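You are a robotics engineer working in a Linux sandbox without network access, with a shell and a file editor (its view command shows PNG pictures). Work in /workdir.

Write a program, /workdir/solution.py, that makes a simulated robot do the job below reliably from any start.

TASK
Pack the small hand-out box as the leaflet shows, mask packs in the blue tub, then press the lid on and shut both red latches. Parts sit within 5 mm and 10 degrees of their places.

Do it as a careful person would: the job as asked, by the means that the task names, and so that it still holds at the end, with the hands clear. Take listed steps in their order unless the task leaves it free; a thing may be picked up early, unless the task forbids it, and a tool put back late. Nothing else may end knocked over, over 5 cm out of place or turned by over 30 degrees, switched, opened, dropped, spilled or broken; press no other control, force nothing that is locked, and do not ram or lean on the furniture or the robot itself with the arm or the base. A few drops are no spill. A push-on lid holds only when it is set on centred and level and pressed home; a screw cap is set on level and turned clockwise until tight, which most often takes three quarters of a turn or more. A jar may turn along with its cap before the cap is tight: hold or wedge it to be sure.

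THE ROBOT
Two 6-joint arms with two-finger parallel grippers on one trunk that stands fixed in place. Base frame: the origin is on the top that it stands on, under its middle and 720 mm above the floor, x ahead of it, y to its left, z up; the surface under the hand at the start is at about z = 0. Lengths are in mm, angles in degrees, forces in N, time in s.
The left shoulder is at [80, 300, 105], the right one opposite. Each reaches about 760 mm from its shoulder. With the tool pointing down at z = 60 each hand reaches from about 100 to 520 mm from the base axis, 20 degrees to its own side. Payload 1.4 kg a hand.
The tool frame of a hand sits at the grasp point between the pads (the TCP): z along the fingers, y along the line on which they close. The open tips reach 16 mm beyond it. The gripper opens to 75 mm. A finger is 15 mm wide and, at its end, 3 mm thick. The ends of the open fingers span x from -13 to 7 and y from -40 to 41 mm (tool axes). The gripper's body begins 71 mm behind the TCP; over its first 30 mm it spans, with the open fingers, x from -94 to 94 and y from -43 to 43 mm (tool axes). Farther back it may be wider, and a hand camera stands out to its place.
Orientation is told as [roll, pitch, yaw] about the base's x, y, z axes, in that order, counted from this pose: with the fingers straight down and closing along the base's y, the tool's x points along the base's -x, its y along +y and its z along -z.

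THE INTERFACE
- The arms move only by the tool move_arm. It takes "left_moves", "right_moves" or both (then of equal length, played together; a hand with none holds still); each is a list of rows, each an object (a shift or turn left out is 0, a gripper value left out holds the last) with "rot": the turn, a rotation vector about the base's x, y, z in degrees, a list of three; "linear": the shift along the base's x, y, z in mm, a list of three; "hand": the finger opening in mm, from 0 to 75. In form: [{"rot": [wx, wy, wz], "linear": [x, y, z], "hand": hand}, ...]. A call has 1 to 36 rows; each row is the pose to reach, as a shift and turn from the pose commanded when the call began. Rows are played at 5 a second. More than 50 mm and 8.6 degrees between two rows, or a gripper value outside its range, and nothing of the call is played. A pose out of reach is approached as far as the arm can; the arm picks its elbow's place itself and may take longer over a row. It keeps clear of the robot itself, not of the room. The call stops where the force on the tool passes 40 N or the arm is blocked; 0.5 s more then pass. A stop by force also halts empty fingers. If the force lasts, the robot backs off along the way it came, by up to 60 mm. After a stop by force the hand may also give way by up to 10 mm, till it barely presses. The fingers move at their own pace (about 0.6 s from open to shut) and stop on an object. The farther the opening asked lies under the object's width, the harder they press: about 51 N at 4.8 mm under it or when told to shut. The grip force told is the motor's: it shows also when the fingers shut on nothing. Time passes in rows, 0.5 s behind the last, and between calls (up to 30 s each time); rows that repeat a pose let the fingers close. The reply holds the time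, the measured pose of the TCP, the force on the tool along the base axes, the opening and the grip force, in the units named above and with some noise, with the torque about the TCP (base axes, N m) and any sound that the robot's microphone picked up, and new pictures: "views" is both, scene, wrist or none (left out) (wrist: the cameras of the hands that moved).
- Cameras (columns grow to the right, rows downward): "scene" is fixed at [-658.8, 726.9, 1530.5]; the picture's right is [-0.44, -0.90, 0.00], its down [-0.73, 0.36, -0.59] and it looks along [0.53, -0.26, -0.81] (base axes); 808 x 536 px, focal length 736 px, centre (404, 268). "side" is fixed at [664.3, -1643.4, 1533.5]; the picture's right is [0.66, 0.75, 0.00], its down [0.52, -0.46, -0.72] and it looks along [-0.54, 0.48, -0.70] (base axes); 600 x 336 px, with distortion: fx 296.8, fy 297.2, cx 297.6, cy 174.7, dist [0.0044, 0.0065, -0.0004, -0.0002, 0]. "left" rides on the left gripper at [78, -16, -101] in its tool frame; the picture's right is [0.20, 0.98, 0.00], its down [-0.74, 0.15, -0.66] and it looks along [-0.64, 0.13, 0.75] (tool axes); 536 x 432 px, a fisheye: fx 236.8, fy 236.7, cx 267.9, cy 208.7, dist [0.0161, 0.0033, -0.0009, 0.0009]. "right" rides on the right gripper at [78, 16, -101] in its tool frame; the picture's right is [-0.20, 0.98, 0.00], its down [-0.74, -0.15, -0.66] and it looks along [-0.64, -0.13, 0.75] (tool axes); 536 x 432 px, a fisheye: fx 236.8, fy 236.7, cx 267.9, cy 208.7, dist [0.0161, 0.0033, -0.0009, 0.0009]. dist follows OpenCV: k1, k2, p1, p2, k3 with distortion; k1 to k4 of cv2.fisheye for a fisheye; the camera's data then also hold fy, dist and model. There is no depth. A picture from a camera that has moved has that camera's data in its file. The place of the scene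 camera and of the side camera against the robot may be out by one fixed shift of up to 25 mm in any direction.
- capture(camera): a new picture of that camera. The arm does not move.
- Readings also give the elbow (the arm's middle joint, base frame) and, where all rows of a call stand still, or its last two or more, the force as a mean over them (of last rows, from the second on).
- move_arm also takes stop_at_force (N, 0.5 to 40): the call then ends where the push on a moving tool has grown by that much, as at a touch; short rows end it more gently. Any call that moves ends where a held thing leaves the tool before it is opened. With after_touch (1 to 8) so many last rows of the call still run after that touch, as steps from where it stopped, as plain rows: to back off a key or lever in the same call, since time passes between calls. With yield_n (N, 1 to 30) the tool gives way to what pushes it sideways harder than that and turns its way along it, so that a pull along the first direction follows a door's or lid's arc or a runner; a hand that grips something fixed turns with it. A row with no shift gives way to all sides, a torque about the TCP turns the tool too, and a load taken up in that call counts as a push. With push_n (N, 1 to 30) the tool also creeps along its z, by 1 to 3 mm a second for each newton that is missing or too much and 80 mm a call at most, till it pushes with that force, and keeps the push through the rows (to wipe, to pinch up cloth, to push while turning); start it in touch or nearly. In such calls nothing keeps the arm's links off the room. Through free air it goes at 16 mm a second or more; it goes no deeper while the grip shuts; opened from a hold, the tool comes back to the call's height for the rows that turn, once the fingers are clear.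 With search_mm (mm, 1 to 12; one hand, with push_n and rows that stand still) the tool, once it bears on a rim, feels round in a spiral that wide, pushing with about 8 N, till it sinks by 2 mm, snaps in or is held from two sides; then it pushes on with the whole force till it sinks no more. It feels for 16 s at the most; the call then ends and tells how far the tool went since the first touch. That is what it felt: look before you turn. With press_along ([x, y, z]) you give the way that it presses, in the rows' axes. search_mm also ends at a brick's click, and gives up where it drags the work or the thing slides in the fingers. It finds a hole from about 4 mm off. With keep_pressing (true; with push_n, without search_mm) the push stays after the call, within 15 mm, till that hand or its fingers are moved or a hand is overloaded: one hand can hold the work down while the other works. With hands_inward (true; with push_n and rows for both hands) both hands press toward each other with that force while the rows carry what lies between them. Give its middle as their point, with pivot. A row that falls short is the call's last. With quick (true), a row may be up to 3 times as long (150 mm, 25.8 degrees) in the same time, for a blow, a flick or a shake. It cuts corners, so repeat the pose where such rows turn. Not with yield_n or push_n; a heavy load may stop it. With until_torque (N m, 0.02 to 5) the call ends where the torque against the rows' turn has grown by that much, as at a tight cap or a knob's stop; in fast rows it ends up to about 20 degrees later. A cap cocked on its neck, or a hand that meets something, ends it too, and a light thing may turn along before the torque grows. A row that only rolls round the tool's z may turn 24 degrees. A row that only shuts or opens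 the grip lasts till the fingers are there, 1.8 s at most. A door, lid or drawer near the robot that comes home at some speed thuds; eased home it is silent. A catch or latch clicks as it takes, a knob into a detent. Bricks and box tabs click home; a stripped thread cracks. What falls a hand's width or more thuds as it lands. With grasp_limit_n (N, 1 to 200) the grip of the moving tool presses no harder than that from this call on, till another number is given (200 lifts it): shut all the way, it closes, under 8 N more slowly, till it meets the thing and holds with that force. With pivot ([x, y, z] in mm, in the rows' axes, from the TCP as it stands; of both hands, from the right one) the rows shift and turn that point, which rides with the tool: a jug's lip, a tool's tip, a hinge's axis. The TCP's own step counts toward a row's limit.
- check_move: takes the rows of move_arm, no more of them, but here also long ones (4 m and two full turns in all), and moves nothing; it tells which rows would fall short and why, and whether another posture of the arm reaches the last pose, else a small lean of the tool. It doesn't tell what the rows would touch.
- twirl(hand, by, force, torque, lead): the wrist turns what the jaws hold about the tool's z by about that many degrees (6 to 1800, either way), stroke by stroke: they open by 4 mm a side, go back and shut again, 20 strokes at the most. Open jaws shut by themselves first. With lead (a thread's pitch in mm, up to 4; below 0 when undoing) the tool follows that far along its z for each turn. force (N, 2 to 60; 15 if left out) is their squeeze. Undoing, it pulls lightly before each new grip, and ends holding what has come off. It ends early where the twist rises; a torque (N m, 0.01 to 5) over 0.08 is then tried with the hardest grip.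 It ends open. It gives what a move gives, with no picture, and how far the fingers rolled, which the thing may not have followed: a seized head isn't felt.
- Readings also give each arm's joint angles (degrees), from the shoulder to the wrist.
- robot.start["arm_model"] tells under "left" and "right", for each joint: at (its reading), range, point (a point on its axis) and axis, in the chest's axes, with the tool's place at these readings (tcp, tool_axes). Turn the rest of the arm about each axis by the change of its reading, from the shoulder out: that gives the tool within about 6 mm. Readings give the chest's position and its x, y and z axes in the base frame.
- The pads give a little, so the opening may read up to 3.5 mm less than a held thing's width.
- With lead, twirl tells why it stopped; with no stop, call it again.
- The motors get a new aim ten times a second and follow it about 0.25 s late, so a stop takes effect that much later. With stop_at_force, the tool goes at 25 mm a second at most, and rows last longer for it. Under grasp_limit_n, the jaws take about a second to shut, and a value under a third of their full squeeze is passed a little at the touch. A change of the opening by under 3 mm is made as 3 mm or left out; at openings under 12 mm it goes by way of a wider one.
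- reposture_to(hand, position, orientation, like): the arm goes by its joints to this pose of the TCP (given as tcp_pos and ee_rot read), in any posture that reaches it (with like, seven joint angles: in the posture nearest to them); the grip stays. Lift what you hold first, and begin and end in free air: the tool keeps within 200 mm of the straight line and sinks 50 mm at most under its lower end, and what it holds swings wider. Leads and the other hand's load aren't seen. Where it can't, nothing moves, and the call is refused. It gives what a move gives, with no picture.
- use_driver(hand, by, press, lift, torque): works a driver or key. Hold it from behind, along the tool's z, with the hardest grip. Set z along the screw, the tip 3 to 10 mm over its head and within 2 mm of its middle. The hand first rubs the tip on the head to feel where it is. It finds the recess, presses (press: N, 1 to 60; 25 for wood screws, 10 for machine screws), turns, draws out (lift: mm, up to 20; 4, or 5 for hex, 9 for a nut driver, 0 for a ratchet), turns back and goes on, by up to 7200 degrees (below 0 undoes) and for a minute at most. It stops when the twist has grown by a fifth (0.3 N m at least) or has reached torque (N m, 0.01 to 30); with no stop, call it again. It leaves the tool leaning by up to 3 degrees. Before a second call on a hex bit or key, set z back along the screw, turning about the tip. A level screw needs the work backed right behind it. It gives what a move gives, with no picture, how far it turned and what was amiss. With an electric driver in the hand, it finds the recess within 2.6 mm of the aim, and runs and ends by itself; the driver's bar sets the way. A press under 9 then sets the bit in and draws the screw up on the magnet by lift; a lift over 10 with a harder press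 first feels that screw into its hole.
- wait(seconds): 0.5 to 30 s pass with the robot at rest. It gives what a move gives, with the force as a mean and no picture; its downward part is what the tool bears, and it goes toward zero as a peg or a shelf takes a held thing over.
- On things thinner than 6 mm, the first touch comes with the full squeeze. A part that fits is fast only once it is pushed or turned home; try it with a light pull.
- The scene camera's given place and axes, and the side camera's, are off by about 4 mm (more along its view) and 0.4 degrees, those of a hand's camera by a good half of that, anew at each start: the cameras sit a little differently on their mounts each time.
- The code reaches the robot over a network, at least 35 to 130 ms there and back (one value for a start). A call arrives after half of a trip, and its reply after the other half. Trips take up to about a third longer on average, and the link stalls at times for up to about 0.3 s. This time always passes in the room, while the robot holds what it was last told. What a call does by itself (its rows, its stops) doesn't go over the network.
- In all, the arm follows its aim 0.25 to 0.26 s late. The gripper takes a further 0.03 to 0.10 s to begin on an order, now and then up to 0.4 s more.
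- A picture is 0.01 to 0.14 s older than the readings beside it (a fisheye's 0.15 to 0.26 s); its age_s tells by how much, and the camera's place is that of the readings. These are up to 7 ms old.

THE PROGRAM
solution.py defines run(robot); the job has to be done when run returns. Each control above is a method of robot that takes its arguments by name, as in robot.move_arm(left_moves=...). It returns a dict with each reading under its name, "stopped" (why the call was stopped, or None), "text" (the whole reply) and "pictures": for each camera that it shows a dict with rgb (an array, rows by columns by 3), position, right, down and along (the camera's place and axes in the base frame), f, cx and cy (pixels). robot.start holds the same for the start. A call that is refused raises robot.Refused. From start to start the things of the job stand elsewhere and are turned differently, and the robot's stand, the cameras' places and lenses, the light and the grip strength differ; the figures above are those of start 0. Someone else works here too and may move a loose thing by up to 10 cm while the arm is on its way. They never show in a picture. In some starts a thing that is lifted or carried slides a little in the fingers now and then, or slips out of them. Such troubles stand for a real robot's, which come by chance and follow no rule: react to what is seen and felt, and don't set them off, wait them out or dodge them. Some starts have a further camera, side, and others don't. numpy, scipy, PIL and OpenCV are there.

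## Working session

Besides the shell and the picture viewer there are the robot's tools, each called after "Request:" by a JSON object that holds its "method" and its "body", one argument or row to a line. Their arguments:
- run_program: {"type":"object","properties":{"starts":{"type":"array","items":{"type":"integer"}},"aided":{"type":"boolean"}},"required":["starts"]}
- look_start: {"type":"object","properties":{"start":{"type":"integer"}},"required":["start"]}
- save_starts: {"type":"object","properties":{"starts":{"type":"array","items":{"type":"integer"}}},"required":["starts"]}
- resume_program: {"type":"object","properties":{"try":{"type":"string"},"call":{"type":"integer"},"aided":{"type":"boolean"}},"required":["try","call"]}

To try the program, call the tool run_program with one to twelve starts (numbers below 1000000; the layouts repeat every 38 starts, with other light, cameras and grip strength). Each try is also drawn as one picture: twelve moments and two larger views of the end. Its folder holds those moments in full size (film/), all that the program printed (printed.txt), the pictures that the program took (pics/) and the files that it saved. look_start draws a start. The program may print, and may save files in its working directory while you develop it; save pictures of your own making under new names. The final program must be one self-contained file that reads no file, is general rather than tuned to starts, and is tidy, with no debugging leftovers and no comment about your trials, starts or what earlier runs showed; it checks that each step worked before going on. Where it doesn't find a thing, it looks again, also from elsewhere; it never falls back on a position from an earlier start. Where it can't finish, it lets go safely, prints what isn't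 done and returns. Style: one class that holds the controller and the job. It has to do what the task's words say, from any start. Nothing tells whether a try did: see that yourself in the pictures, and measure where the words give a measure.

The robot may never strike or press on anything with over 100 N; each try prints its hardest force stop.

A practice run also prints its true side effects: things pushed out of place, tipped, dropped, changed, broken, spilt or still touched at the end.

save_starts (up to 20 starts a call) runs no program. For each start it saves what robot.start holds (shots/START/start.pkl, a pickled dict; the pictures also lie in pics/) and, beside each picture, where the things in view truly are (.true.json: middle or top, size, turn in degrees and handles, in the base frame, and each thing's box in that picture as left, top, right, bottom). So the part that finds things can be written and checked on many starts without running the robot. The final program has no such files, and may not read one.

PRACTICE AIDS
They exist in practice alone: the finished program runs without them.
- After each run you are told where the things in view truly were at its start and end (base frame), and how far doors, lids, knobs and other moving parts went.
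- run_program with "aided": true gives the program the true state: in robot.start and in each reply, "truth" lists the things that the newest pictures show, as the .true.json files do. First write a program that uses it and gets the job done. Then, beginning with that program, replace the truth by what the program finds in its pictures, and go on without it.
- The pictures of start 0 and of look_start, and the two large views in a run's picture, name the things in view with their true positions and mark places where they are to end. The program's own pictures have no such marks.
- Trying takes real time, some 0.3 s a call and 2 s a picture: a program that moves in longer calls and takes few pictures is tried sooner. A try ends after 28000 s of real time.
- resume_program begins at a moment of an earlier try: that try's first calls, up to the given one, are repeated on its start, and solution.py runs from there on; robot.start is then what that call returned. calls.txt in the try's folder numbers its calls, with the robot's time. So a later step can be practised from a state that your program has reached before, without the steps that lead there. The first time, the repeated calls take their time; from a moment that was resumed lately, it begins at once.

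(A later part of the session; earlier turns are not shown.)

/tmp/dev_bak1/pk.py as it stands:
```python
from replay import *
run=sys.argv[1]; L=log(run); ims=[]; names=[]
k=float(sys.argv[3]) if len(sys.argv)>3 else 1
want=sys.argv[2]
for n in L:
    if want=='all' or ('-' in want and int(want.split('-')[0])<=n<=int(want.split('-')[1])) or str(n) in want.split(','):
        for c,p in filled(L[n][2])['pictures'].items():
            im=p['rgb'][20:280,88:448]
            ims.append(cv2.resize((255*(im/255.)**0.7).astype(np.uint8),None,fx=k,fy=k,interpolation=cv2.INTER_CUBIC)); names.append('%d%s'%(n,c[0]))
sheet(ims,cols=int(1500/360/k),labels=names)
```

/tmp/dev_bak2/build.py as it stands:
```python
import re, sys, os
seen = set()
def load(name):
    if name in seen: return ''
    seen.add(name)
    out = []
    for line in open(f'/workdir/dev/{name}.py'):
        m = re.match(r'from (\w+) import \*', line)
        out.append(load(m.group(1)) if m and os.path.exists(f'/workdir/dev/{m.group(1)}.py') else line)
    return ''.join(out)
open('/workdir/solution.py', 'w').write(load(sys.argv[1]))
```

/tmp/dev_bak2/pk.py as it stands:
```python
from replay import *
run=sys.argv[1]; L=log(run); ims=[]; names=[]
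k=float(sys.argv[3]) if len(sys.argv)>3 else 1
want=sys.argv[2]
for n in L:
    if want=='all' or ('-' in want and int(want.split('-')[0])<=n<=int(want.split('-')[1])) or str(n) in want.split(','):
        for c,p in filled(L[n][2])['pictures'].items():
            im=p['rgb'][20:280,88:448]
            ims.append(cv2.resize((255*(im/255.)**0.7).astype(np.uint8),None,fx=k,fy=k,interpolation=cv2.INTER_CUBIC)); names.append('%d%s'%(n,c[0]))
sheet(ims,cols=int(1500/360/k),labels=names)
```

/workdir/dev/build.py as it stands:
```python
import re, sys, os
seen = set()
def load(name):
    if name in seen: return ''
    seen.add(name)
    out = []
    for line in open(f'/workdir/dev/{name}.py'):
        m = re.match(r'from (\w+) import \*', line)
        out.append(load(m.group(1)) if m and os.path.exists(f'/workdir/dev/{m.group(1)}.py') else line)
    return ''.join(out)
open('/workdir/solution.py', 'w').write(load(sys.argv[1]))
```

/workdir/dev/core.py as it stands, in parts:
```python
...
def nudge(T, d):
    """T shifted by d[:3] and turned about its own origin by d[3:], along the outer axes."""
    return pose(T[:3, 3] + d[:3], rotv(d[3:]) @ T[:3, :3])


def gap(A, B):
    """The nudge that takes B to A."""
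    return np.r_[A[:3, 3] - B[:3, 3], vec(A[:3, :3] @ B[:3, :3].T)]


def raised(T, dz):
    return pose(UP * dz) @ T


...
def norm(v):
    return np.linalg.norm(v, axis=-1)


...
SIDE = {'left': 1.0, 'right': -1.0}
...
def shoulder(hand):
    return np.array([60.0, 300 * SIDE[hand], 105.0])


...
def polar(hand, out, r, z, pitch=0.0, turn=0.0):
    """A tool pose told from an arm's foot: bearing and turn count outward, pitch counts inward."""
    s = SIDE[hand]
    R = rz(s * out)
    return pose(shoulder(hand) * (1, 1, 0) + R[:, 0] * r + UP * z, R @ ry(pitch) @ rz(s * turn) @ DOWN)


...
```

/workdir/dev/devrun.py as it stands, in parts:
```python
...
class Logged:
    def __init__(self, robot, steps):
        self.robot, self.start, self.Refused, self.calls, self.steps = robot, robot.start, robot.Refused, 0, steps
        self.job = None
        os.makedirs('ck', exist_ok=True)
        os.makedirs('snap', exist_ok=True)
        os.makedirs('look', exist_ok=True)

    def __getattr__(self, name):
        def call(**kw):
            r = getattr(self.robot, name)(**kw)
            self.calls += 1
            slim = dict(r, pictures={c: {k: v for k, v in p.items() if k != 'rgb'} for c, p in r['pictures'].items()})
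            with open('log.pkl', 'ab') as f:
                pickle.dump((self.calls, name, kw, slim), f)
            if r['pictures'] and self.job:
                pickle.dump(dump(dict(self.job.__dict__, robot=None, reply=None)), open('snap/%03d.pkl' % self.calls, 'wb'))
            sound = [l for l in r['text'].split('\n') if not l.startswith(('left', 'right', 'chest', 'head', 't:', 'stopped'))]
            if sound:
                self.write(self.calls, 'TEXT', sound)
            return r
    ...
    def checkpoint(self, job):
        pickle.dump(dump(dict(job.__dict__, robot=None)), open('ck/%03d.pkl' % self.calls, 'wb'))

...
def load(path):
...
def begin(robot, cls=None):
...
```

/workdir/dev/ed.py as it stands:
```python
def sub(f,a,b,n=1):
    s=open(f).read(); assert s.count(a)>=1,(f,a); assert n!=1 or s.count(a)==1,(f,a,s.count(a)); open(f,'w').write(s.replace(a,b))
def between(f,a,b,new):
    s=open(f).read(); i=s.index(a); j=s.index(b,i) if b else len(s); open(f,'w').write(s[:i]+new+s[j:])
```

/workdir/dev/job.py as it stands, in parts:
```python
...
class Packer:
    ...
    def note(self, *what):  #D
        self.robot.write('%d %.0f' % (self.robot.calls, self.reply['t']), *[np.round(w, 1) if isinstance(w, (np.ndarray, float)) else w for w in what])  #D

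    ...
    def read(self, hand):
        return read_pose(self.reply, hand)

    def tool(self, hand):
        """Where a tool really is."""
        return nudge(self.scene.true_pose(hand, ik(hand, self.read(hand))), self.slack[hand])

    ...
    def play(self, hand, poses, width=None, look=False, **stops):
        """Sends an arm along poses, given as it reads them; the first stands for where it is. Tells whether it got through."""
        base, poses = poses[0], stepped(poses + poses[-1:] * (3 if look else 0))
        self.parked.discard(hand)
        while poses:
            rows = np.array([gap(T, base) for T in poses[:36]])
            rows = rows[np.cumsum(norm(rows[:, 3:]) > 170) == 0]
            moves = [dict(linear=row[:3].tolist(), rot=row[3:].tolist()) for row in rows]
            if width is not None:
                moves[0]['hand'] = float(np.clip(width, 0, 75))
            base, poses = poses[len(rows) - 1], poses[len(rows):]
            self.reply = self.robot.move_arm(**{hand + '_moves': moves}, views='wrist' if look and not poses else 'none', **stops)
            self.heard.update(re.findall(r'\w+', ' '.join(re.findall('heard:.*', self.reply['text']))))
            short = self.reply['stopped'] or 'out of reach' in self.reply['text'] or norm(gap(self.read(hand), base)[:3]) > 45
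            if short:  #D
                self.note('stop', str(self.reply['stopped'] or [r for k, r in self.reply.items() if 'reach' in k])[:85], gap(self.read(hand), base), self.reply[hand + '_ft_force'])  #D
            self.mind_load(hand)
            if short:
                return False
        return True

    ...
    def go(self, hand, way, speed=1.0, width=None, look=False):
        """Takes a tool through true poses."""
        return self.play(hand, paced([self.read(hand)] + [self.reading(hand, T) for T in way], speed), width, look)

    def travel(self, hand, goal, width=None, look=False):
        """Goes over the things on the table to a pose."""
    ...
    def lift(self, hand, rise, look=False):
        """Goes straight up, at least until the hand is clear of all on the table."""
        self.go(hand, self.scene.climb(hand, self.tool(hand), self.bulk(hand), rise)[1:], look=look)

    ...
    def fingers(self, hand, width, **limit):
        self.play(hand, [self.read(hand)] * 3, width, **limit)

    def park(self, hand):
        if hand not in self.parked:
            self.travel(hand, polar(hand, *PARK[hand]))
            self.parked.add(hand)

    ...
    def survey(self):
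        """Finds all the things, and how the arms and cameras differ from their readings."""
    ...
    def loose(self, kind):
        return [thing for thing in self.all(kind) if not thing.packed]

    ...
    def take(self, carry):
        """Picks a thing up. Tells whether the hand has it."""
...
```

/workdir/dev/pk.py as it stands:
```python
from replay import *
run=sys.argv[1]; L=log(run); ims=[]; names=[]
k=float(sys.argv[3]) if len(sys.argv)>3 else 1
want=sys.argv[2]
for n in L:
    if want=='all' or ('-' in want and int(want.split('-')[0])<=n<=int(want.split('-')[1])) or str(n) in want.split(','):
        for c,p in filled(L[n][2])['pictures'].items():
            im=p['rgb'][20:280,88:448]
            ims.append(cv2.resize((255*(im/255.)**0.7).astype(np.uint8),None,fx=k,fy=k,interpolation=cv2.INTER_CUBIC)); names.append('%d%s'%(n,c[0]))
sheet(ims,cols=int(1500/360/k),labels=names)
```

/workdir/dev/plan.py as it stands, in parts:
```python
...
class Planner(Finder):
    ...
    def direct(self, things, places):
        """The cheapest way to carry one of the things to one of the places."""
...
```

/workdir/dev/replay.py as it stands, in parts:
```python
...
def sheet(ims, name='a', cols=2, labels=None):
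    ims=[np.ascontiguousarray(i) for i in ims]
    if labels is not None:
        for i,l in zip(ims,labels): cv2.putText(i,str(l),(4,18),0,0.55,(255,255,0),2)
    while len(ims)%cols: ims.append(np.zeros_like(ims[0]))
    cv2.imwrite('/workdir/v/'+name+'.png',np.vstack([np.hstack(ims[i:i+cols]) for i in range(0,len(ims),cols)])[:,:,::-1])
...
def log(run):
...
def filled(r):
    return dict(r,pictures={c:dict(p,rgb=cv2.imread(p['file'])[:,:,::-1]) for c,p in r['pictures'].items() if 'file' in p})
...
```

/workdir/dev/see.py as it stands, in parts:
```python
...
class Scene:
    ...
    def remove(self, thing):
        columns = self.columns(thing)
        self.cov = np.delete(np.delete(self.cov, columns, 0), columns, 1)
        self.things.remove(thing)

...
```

```bash
cd /workdir/runs; grep -v "TEXT" 020_start9/notes.txt | cut -c1-190 | awk '($1>=563 && $1<=584)'; cd ../dev; python3 pk.py 020_start9 39,40,242,249,250,290,584,1796 1.3
```

```text
563 1303 look [ 0.  0.  0.  0. -0.  0.] li0.95/417 
563 1303 rests [-0.3  0.4  0.6] 0.9 False
563 1303 ==== lid left 2.1 lean 0 at [ 0.  0. 31.] [234.7   2.5] -> [ 0.  -0.  70.2] 
564 1305 look [ 0.  0. -0.  0.  0.  0.] li0.94/421 
565 1307 look [ 0. -0. -0.  0.  0. -0.] li0.94/429 
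565 1307    over [-1.7  1.3 -0.3  0.5  0.3 -0.2]
566 1310    line [ 0.4  1.6 -1.5  0.4 -0.   0.1]
567 1312    at [-1.   0.5 -0.1  0.4 -0.1  0.1]
568 1314 grip 17.5 49.5
569 1315 look [0. 0. 0. 0. 0. 0.] li*0.88/444 
569 1315    in hand [-0.5 -0.  -0.9  0.3 -0.  -0. ] 17.5 
570 1318 look [0. 0. 0. 0. 0. 0.] li*0.82/443 
570 1318    in hand [-0.2  0.   0.1  0.1 -0.  -0. ] 17.5 
570 1318    over [ 1.6 -0.5 23.2 -0.2 -0.   0.3]
571 1322    line [-1.8  1.9  0.6  0.4  0.3  0.1]
572 1323    line [ 0.1  0.5 -0.   0.   0.2  0. ]
572 1323    in [ 0.   0.5 14.9  0.   0.2  0. ]
573 1325 stop stopped in row 8 (left hand): the force on the tool changed by as much as was asked;  [ 1.   0.3  5.2 -0.  -0.1  0. ] [-1.8, 3.0, -0.9]
573 1325    down [ 1.1  0.2  1.3 -0.  -0.1  0. ]
574 1327    press 7 0 [ 1.8 -1.9 12.1] [ 0.2  0.1 -0.7  0.1 -0.1  0. ]
575 1329    press 11 -1.3 [ 0.1  3.6 10.1] [-0.7 -0.3 -1.2  0.1 -0.2 -0.2]
576 1330    press 15 -1.0 [ 1.1 -0.2 17.6] [-0.5 -0.1 -1.6  0.2 -0.2 -0.2]
577 1332    press 19 -1.7 [ 0.3  0.  19.3] [ 0.2  0.2 -2.   0.4 -0.1 -0.2]
578 1333    press 23 -1.8 [ 1.   0.6 21.5] [-0.3 -0.1 -2.2  0.4 -0.1 -0.3]
579 1335    press 27 -1.4 [-1.4  2.6 24.4] [ 0.4  0.1 -2.5  0.6 -0.  -0.1]
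580 1336    press 30 -0.7 [-0.5  1.3 26. ] [-0.7  1.2 -5.2  1.   0.1 -0.2]
581 1338    press 32 0.3 [ 1.1 -0.7 29.1] [-0.4  1.3 -6.4  1.1  0.2 -0.2]
584 1343 look [ 0. -0. -0. -0.  0. -0.] li0.95/413 
584 1343 rests [-0.1  0.1  0.9] 0.9 False
584 1343 ==== lid left 2.1 lean 0 at [ 0.  0. 31.] [234.3   2.1] -> [ 0.   0.  70.2] 
```

View /workdir/runs/020_start9/film.png

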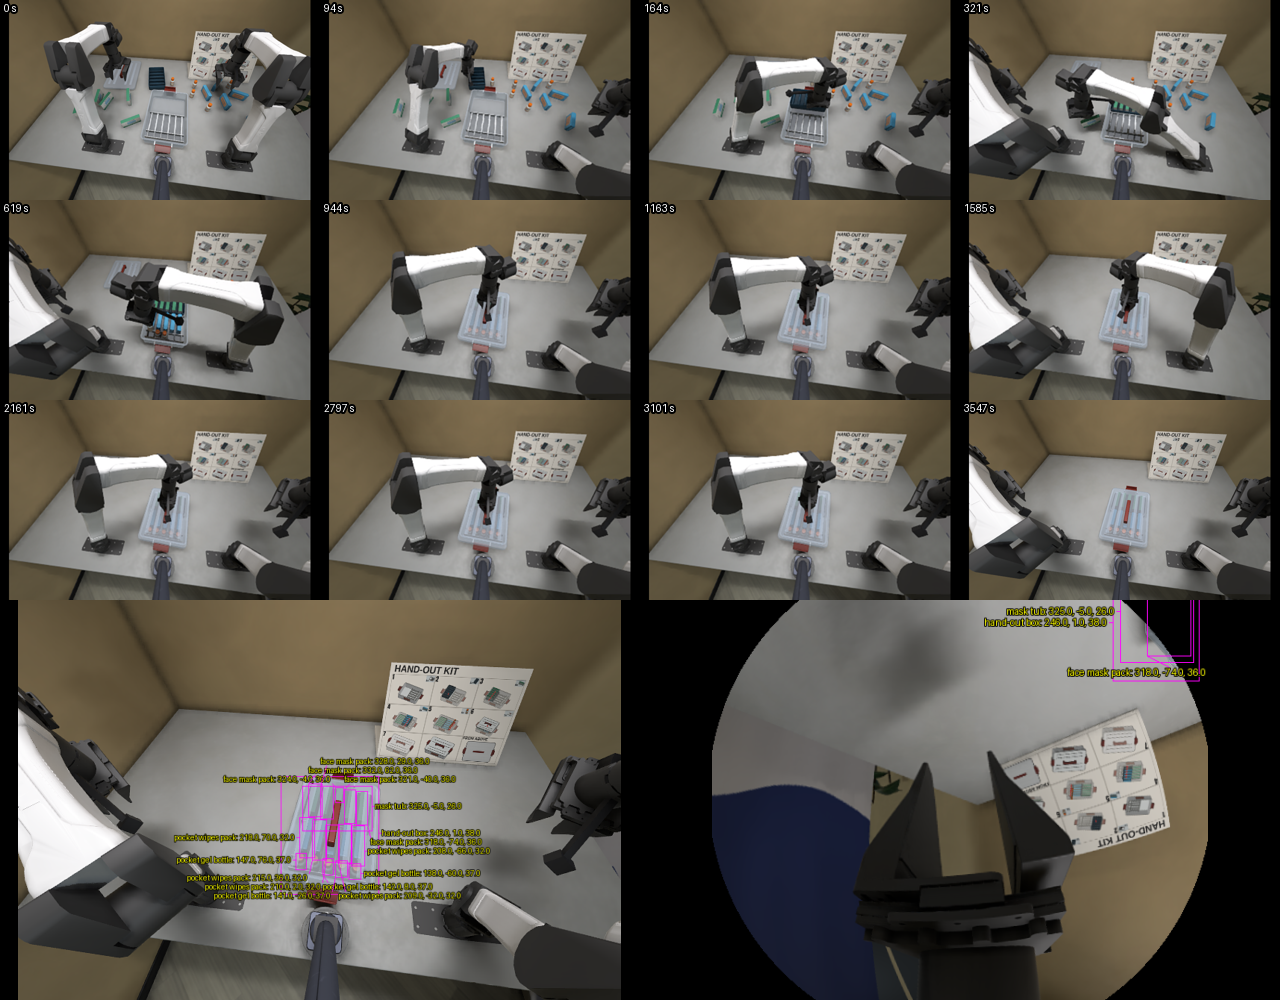

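```bash
cd /workdir/dev; python3 - <<'E'
from replay import *
run='020_start9'; L=log(run)
for n in (37,38,39):
    name,kw,r=L[n]; print(n,name,r['t'],r['left_tcp_pos'],r['left_width'],r['stopped'])
    if n==38: print([np.round(m['linear']).tolist() for m in kw['left_moves']][:12])
print([l for l in L[38][2]['text'].split('\n') if not l.startswith(('left','right','chest'))])
run='020_start3'; L=log(run); ims=[]; names=[]
for n in (14,15,16,18,19,107,126,138,150):
    for c,p in filled(L[n][2])['pictures'].items():
        im=p['rgb'][0:300,60:470]
        ims.append(cv2.resize((255*(im/255.)**0.8).astype(np.uint8),None,fx=1.5,fy=1.5,interpolation=cv2.INTER_CUBIC)); names.append(n)
sheet(ims,cols=3,labels=names)
E
```

```text
37 move_arm 127.7 [177.6, 542.4, 46.1] 2.9 None
38 move_arm 129.9 [188.1, 541.8, 128.7] 0.0 stopped in row 5 (left hand): the held thing left the tool; the commanded pose is now the measured one
[[0.0, -0.0, 9.0], [0.0, -0.0, 27.0], [0.0, -0.0, 54.0], [1.0, -0.0, 81.0], [19.0, -7.0, 90.0], [44.0, -18.0, 90.0], [69.0, -32.0, 91.0], [93.0, -49.0, 91.0], [115.0, -69.0, 92.0], [135.0, -92.0, 92.0], [153.0, -116.0, 92.0], [169.0, -143.0, 92.0]]
39 wait 131.5 [188.1, 541.9, 128.7] 0.0 None
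['t: 129.9', 'head pan, tilt: [6.4, 54.7]', 'stopped in row 5 (left hand): the held thing left the tool; the commanded pose is now the measured one']
```

View /workdir/v/a.png

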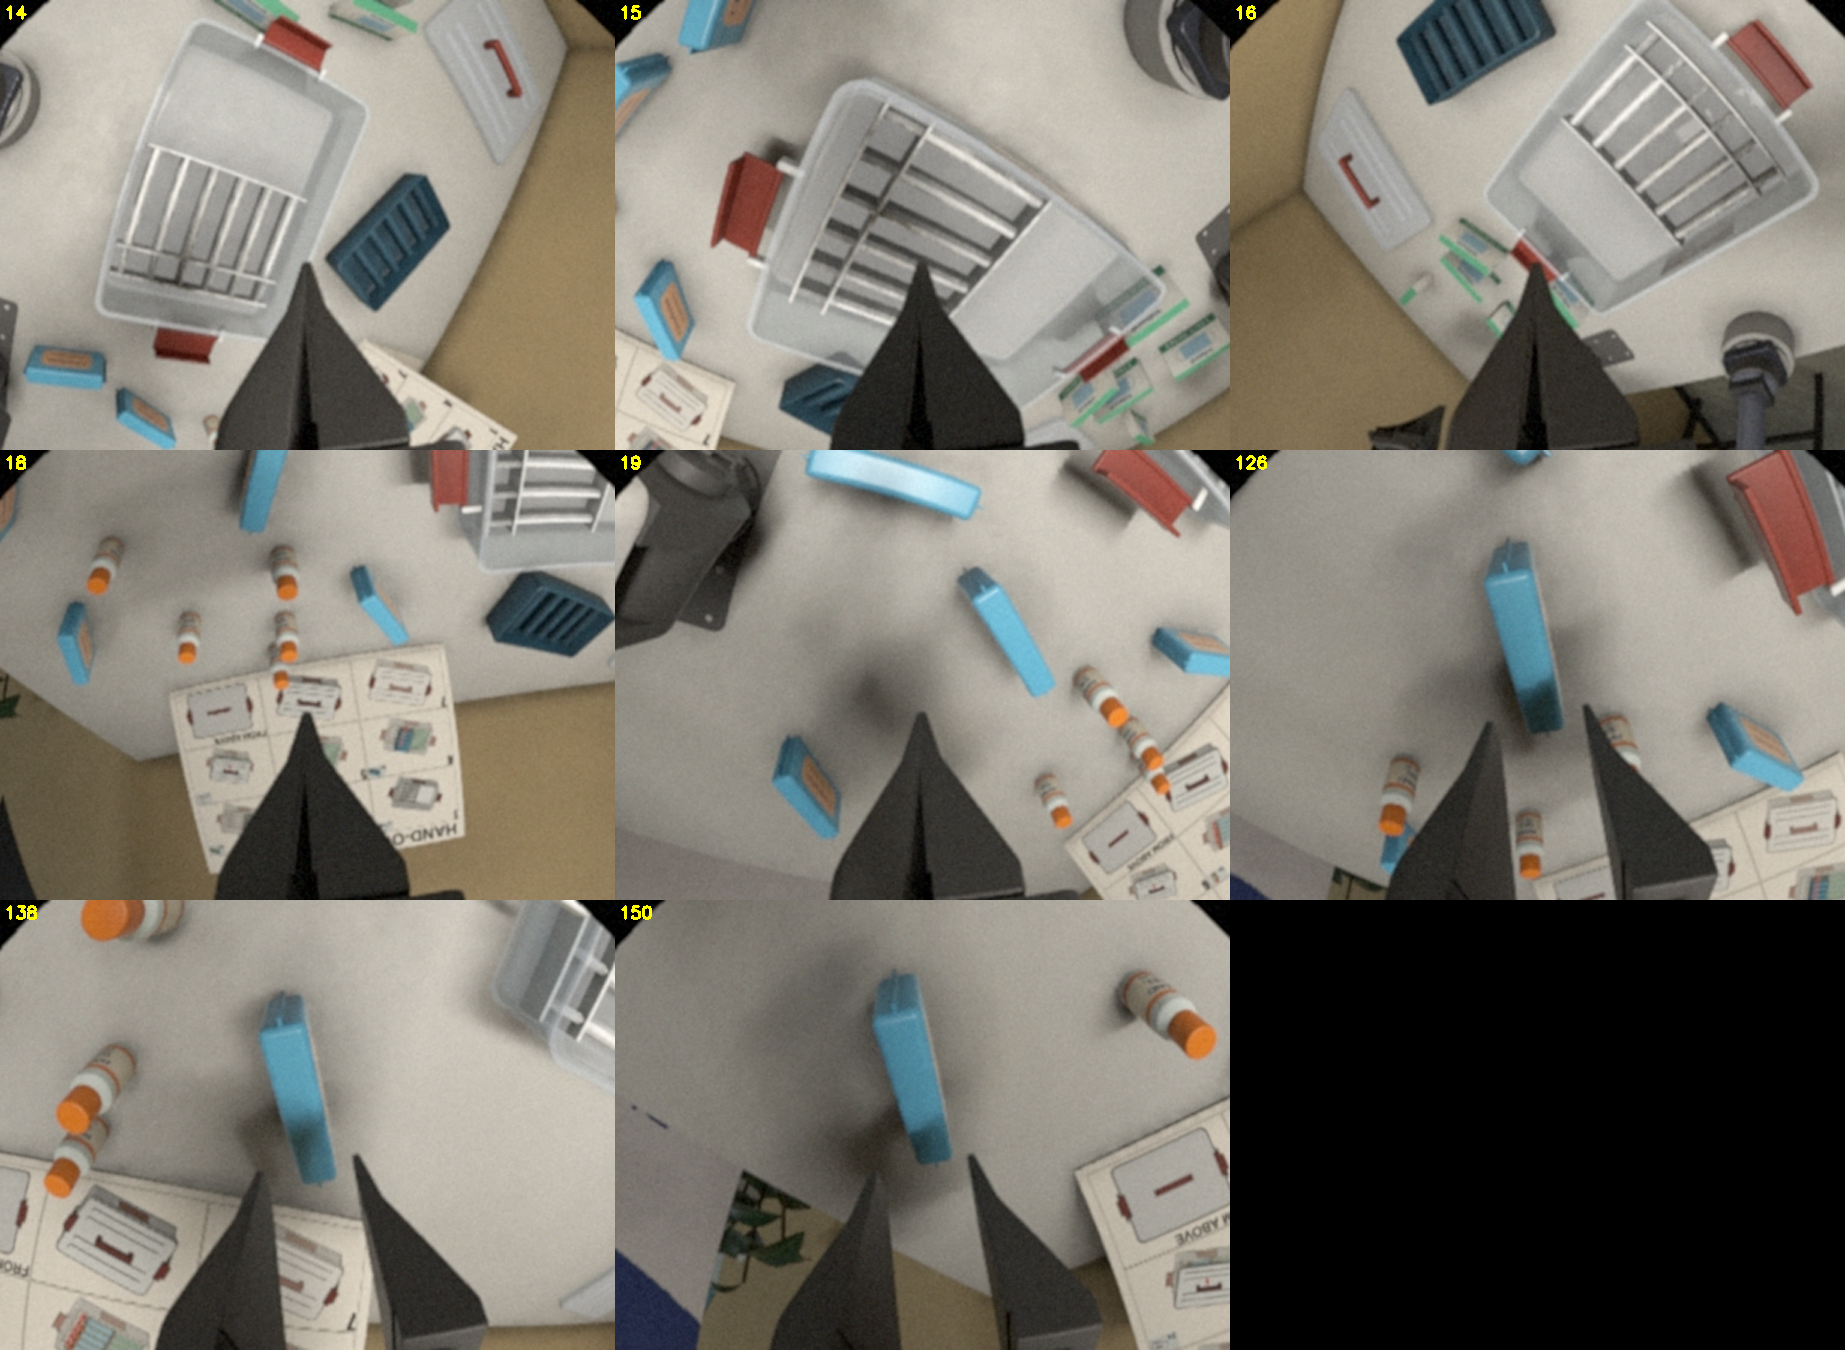

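```bash
cd /workdir/dev; python3 - <<'E'
from ed import *
sub('job.py',""" or 'out of reach' in self.reply['text'] or norm(gap(self.read(hand), base)[:3]) > 45""",""" or 'out of reach' in self.reply['text']""")
sub('devrun.py',"""            r = getattr(self.robot, name)(**kw)
""","""            if time.time() - self.began > 60 * self.minutes:
                raise RuntimeError('out of time')
            r = getattr(self.robot, name)(**kw)
""")
sub('devrun.py',"""        self.job = None
""","""        self.job, self.began, self.minutes = None, time.time(), json.load(open('/workdir/dev/conf.json')).get('minutes', 26)
""")
E
cat > ex8.py <<'E'
from devrun import *

class Exp(Packer):
    def run(self):
        self.survey()
        self.robot.checkpoint(self)
        sc=self.scene
        for kind,tilt in (('wipes',0),('wipes',25),('mask',0),('mask',25),('bottle',0),('bottle',25)):
            def room(t): return min(norm(t.T[:2,3]-o.T[:2,3])-(90 if o.kind in('box','lid','tub') else 0) for o in sc.things if o is not t)-max(0,norm(t.T[:2,3]-shoulder('left' if t.T[1,3]>0 else 'right')[:2])-400)
            t=max(self.loose(kind),key=room)
            carry=sc.direct([t],[t.T])
            self.note('====',kind,carry.hand,t.T[:2,3],room(t))
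            if not self.take(carry): continue
            h=carry.hand
            T=self.tool(h)
            self.go(h,[nudge(raised(T,45),np.r_[0,0,0,T[:3,0]*tilt])],0.5)
            at=(self.tool(h)@t.T)[:3,3]
            sc.remove(t)
            self.fingers(h,40)
            self.lift(h,60,look=True)
            v=at-shoulder(h); out=SIDE[h]*np.degrees(np.arctan2(v[1],v[0]))
            for r,z,pitch,turn in ((np.hypot(*v[:2])+20,170,-20,0),(np.hypot(*v[:2])+25,95,-20,0)):
                self.travel(h,polar(h,out,r,z,pitch,turn),0,look=True)
            self.robot.checkpoint(self)
        for h in SIDE: self.park(h)
        self.robot.checkpoint(self)

def run(robot):
    try:
        begin(robot,Exp).run()
    except Exception:
        print(traceback.format_exc())
E
echo '{"steps": 45, "minutes": 9, "squeeze": {"mask":50,"wipes":50,"bottle":50}}' > conf.json; python3 build.py ex8
```

```text
(no output)
```

Request:
{"method": "run_program", "body": {
  "starts": [0,6],
  "aided": true
}}

```text
start 0: the program ran to its end; ended at 181 s after 65 calls; force stops 0; side effects: hb masks2 broken; hb masks3 broken; picture: runs/021_start0/film.png
truly, at the start (base frame, mm): hand-out box middle [235.0, 209.0, 38.0], turned 91.0 degrees; mask tub middle [532.0, 252.0, 22.0], turned 92.0 degrees; face mask pack middle [592.0, 389.0, 28.0], turned -2.0 degrees; pocket wipes pack middle [162.0, -212.0, 28.0], turned -28.0 degrees; pocket gel bottle middle [430.0, -328.0, 33.0], turned 161.0 degrees; face mask pack middle [332.0, 448.0, 28.0], turned -6.0 degrees; pocket wipes pack middle [241.0, -81.0, 28.0], turned -72.0 degrees; pocket gel bottle middle [430.0, 100.0, 33.0], turned 90.0 degrees; face mask pack middle [181.0, 653.0, 28.0],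 turned -45.0 degrees; pocket wipes pack middle [491.0, -178.0, 28.0], turned 170.0 degrees; pocket gel bottle middle [409.0, 36.0, 33.0], turned -73.0 degrees; face mask pack middle [114.0, 417.0, 28.0], turned -8.0 degrees; pocket wipes pack middle [344.0, -54.0, 28.0], turned 138.0 degrees; pocket gel bottle middle [561.0, 135.0, 33.0], turned -133.0 degrees; face mask pack middle [234.0, 460.0, 28.0], turned 85.0 degrees; pocket wipes pack middle [311.0, -344.0, 28.0], turned -70.0 degrees
truly, at the end (base frame, mm): hand-out box middle [235.0, 209.0, 38.0], turned 91.0 degrees; mask tub middle [532.0, 252.0, 22.0], turned 92.0 degrees; face mask pack middle [592.0, 389.0, 28.0], turned -2.0 degrees; pocket wipes pack middle [167.0, -214.0, 28.0], turned -39.0 degrees; pocket gel bottle middle [430.0, -328.0, 33.0], turned 161.0 degrees; face mask pack middle [332.0, 448.0, 28.0], turned -6.0 degrees; pocket wipes pack middle [241.0, -81.0, 28.0], turned -72.0 degrees; pocket gel bottle middle [430.0, 100.0, 33.0], turned 90.0 degrees; face mask pack middle [184.0, 653.0, 28.0], turned -44.0 degrees; pocket wipes pack middle [491.0, -178.0, 28.0], turned 170.0 degrees; pocket gel bottle middle [409.0, 36.0, 33.0], turned -73.0 degrees; face mask pack middle [110.0, 411.0, 28.0], turned -8.0 degrees; pocket wipes pack middle [344.0, -54.0, 28.0], turned 138.0 degrees; pocket gel bottle middle [561.0, 135.0, 33.0], turned -133.0 degrees; face mask pack middle [234.0, 460.0, 28.0], turned 85.0 degrees; pocket wipes pack middle [299.0, -349.0, 28.0], turned -78.0 degrees
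Traceback (most recent call last):
  File "solution.py", line 1889, in run
    begin(robot,Exp).run()
    ~~~~~~~~~~~~~~~~~~~~^^
  File "solution.py", line 1882, in run
    self.travel(h,polar(h,out,r,z,pitch,turn),0,look=True)
    ~~~~~~~~~~~^^^^^^^^^^^^^^^^^^^^^^^^^^^^^^^^^^^^^^^^^^^
  File "solution.py", line 1374, in travel
    raise Stuck(f'the {hand} arm is hindered')
<run_path>.Stuck: the left arm is hindered

start 6: the program ran to its end; ended at 230 s after 83 calls; force stops 0; side effects: hb masks4 broken; picture: runs/021_start6/film.png
truly, at the start (base frame, mm): hand-out box middle [302.0, 112.0, 38.0], turned -87.0 degrees; mask tub middle [630.0, 115.0, 22.0], turned 159.0 degrees; face mask pack middle [303.0, 334.0, 28.0], turned 20.0 degrees; pocket wipes pack middle [249.0, -115.0, 28.0], turned 143.0 degrees; pocket gel bottle middle [420.0, -368.0, 33.0], turned 66.0 degrees; face mask pack middle [300.0, 390.0, 28.0], turned 3.0 degrees; pocket wipes pack middle [482.0, -272.0, 28.0], turned -92.0 degrees; pocket gel bottle middle [419.0, -121.0, 33.0], turned 120.0 degrees; face mask pack middle [277.0, 452.0, 28.0], turned 4.0 degrees; pocket wipes pack middle [311.0, -212.0, 28.0], turned 143.0 degrees; pocket gel bottle middle [505.0, -153.0, 33.0], turned 66.0 degrees; face mask pack middle [329.0, 522.0, 28.0], turned 0.0 degrees; pocket wipes pack middle [433.0, -447.0, 28.0], turned -130.0 degrees; pocket gel bottle middle [408.0, -180.0, 33.0], turned 7.0 degrees; face mask pack middle [234.0, 585.0, 28.0], turned -23.0 degrees; pocket wipes pack middle [298.0, -377.0, 28.0], turned -107.0 degrees
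truly, at the end (base frame, mm): hand-out box middle [302.0, 112.0, 38.0], turned -87.0 degrees; mask tub middle [630.0, 115.0, 22.0], turned 159.0 degrees; face mask pack middle [303.0, 334.0, 28.0], turned 20.0 degrees; pocket wipes pack middle [260.0, -104.0, 11.0], turned 139.0 degrees; pocket gel bottle middle [378.0, -386.0, 13.0], turned -28.0 degrees; face mask pack middle [300.0, 390.0, 28.0], turned 3.0 degrees; pocket wipes pack middle [483.0, -272.0, 28.0], turned -92.0 degrees; pocket gel bottle middle [419.0, -121.0, 33.0], turned 120.0 degrees; face mask pack middle [277.0, 442.0, 28.0], turned -7.0 degrees; pocket wipes pack middle [311.0, -212.0, 28.0], turned 143.0 degrees; pocket gel bottle middle [505.0, -153.0, 33.0], turned 66.0 degrees; face mask pack middle [329.0, 476.0, 8.0], turned -7.0 degrees; pocket wipes pack middle [433.0, -448.0, 28.0], turned -129.0 degrees; pocket gel bottle middle [400.0, -248.0, 13.0], turned 179.0 degrees; face mask pack middle [234.0, 586.0, 28.0], turned -24.0 degrees; pocket wipes pack middle [265.0, -367.0, 11.0], turned -106.0 degrees
```

```bash
cd /workdir/dev; ls; wc -l core.py shapes.py see.py find.py plan.py job.py devrun.py; cat build.py; cat conf.json; cat core.py
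```

```text
G.pkl
a.py
all3.sh
ba0.py
ba1.py
build.py
cam.py
conf.json
core.py
devrun.py
ed.py
err1.py
ex1.py
ex2.py
ex3.py
ex4.py
ex5.py
ex6.py
ex7.py
ex8.py
find.py
fing.py
geo.py
gfit.py
job.py
kin.py
lg.py
lids.pkl
lk.py
o1.txt
o2.txt
pk.py
plan.py
replay.py
run1.py
run2.py
run3.py
s3.pkl
see.py
shapes.py
t1.py
t10.py
t11.py
t12.py
t13.py
t14.py
t15.py
t16.py
t17.py
t18.py
t19.py
t2.py
t20.py
t21.py
t22.py
t3.py
t4.py
t5.py
t6.py
t7.py
t8.py
t9.py
tv.py
vis.py
vw.py
  152 core.py
  100 shapes.py
  420 see.py
  205 find.py
  360 plan.py
  529 job.py
  100 devrun.py
 1866 total
import re, sys, os
seen = set()
def load(name):
    if name in seen: return ''
    seen.add(name)
    out = []
    for line in open(f'/workdir/dev/{name}.py'):
        m = re.match(r'from (\w+) import \*', line)
        out.append(load(m.group(1)) if m and os.path.exists(f'/workdir/dev/{m.group(1)}.py') else line)
    return ''.join(out)
open('/workdir/solution.py', 'w').write(load(sys.argv[1]))
{"steps": 45, "minutes": 9, "squeeze": {"mask":50,"wipes":50,"bottle":50}}
import re

import cv2
import numpy as np
from scipy.spatial.transform import Rotation

# ---------------------------------------------------------------- poses (mm, degrees)

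DOWN = np.diag([-1.0, 1.0, -1.0])
UP = np.array([0.0, 0.0, 1.0])


def rx(a):
    c, s = np.cos(np.radians(a)), np.sin(np.radians(a))
    return np.array([[1, 0, 0], [0, c, -s], [0, s, c]])


def ry(a):
    c, s = np.cos(np.radians(a)), np.sin(np.radians(a))
    return np.array([[c, 0, s], [0, 1, 0], [-s, 0, c]])


def rz(a):
    c, s = np.cos(np.radians(a)), np.sin(np.radians(a))
    return np.array([[c, -s, 0], [s, c, 0], [0, 0, 1]])


def rotv(v):
    return cv2.Rodrigues(np.radians(np.asarray(v, float)))[0]


def vec(R):
    return np.degrees(Rotation.from_matrix(R).as_rotvec())


def pose(p=(0, 0, 0), R=None):
    T = np.eye(4)
    T[:3, 3] = p
    if R is not None:
        T[:3, :3] = R
    return T


def flat(x, y, yaw, z=0.0):
    return pose((x, y, z), rz(yaw))


def inv(T):
    return pose(-T[:3, :3].T @ T[:3, 3], T[:3, :3].T)


def apply(T, P):
    return np.asarray(P, float) @ T[:3, :3].T + T[:3, 3]


def nudge(T, d):
    """T shifted by d[:3] and turned about its own origin by d[3:], along the outer axes."""
    return pose(T[:3, 3] + d[:3], rotv(d[3:]) @ T[:3, :3])


def gap(A, B):
    """The nudge that takes B to A."""
    return np.r_[A[:3, 3] - B[:3, 3], vec(A[:3, :3] @ B[:3, :3].T)]


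def raised(T, dz):
    return pose(UP * dz) @ T


def heading(T):
    return np.degrees(np.arctan2(T[1, 0], T[0, 0]))


def wrap(a, period=360.0):
    return (a + period / 2) % period - period / 2


def norm(v):
    return np.linalg.norm(v, axis=-1)


def unit(v):
    return v / (norm(v)[..., None] + 1e-9)


# ---------------------------------------------------------------- the arms

SIDE = {'left': 1.0, 'right': -1.0}
LOW = np.array([-148.0, -88, 28, -88, 2, -118])
HIGH = np.array([173.0, 118, 175, 88, 178, 118])
UPPER, FORE, WRIST, HAND, CRANK = 264.0, (245.0, 60.0), 74.0, 166.3, 44.0


def shoulder(hand):
    return np.array([60.0, 300 * SIDE[hand], 105.0])


def chain(hand, q):
    """Joint points, joint axes and the tool's pose at the joint angles q."""
    s = SIDE[hand]
    R1 = rz(-s * q[0])
    R2, R3, R4 = R1 @ ry(q[1]), R1 @ ry(q[1] + q[2] - 90), R1 @ ry(q[1] + q[2] + q[3] - 180)
    R5 = R4 @ rx(s * (q[4] - 90))
    R = R5 @ rz(s * q[5]) @ DOWN
    p1 = shoulder(hand)
    p2 = p1 + R1[:, 0] * 20
    p3 = p2 + R2[:, 2] * UPPER
    p4 = p3 + R3[:, 0] * FORE[0] + R3[:, 2] * FORE[1]
    p5 = p4 - R4[:, 2] * WRIST
    axes = [-s * UP, R1[:, 1], R1[:, 1], R1[:, 1], s * R4[:, 0], s * R5[:, 2]]
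    return np.array([p1, p2, p3, p4, p5, p5]), np.array(axes), pose(p5 + R[:, 2] * HAND + R[:, 0] * CRANK, R)


def fk(hand, q):
    return chain(hand, q)[2]


def ik(hand, T):
    """Joint angles for one or many tool poses, elbow up. Beyond the arm's length the elbow comes out straight."""
    s, R = SIDE[hand], T[..., :3, :3]
    x, y, z = np.moveaxis(T[..., :3, 3] - R[..., 2] * HAND - R[..., 0] * CRANK - shoulder(hand), -1, 0)
    yaw, M = np.arctan2(y, x), R * np.diag(DOWN)
    ahead = np.cos(yaw) * M[..., 0, 2] + np.sin(yaw) * M[..., 1, 2]
    across = np.cos(yaw)[..., None] * M[..., 1, :] - np.sin(yaw)[..., None] * M[..., 0, :]
    pitch = np.arctan2(ahead, M[..., 2, 2])
    r, z = np.hypot(x, y) - 20 + WRIST * np.sin(pitch), z + WRIST * np.cos(pitch)
    d, f = np.hypot(r, z), np.hypot(*FORE)
    lean = np.arctan2(r, z) - np.arccos(np.clip((UPPER ** 2 + d * d - f * f) / (2 * UPPER * d), -1, 1))
    fore = np.arctan2(FORE[1], FORE[0]) - np.arctan2(z - UPPER * np.cos(lean), r - UPPER * np.sin(lean))
    roll, turn = np.arcsin(np.clip(-across[..., 2], -1, 1)), np.arctan2(across[..., 0], across[..., 1])
    return np.degrees(np.stack([-s * yaw, lean, fore - lean, pitch - fore, s * roll, s * turn], -1)) + (0, 0, 90, 90, 90, 0)


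def margin(q):
    """Degrees left to the nearest end of a joint's range."""
    return np.minimum(q - LOW, HIGH - q).min(-1)


def polar(hand, out, r, z, pitch=0.0, turn=0.0):
    """A tool pose told from an arm's foot: bearing and turn count outward, pitch counts inward."""
    s = SIDE[hand]
    R = rz(s * out)
    return pose(shoulder(hand) * (1, 1, 0) + R[:, 0] * r + UP * z, R @ ry(pitch) @ rz(s * turn) @ DOWN)


def read_pose(reply, hand):
    R = Rotation.from_euler('xyz', reply[hand + '_ee_rot'], degrees=True).as_matrix()
    return pose(reply[hand + '_tcp_pos'], R @ DOWN)


def other(hand):
    return 'left' if hand == 'right' else 'right'
```

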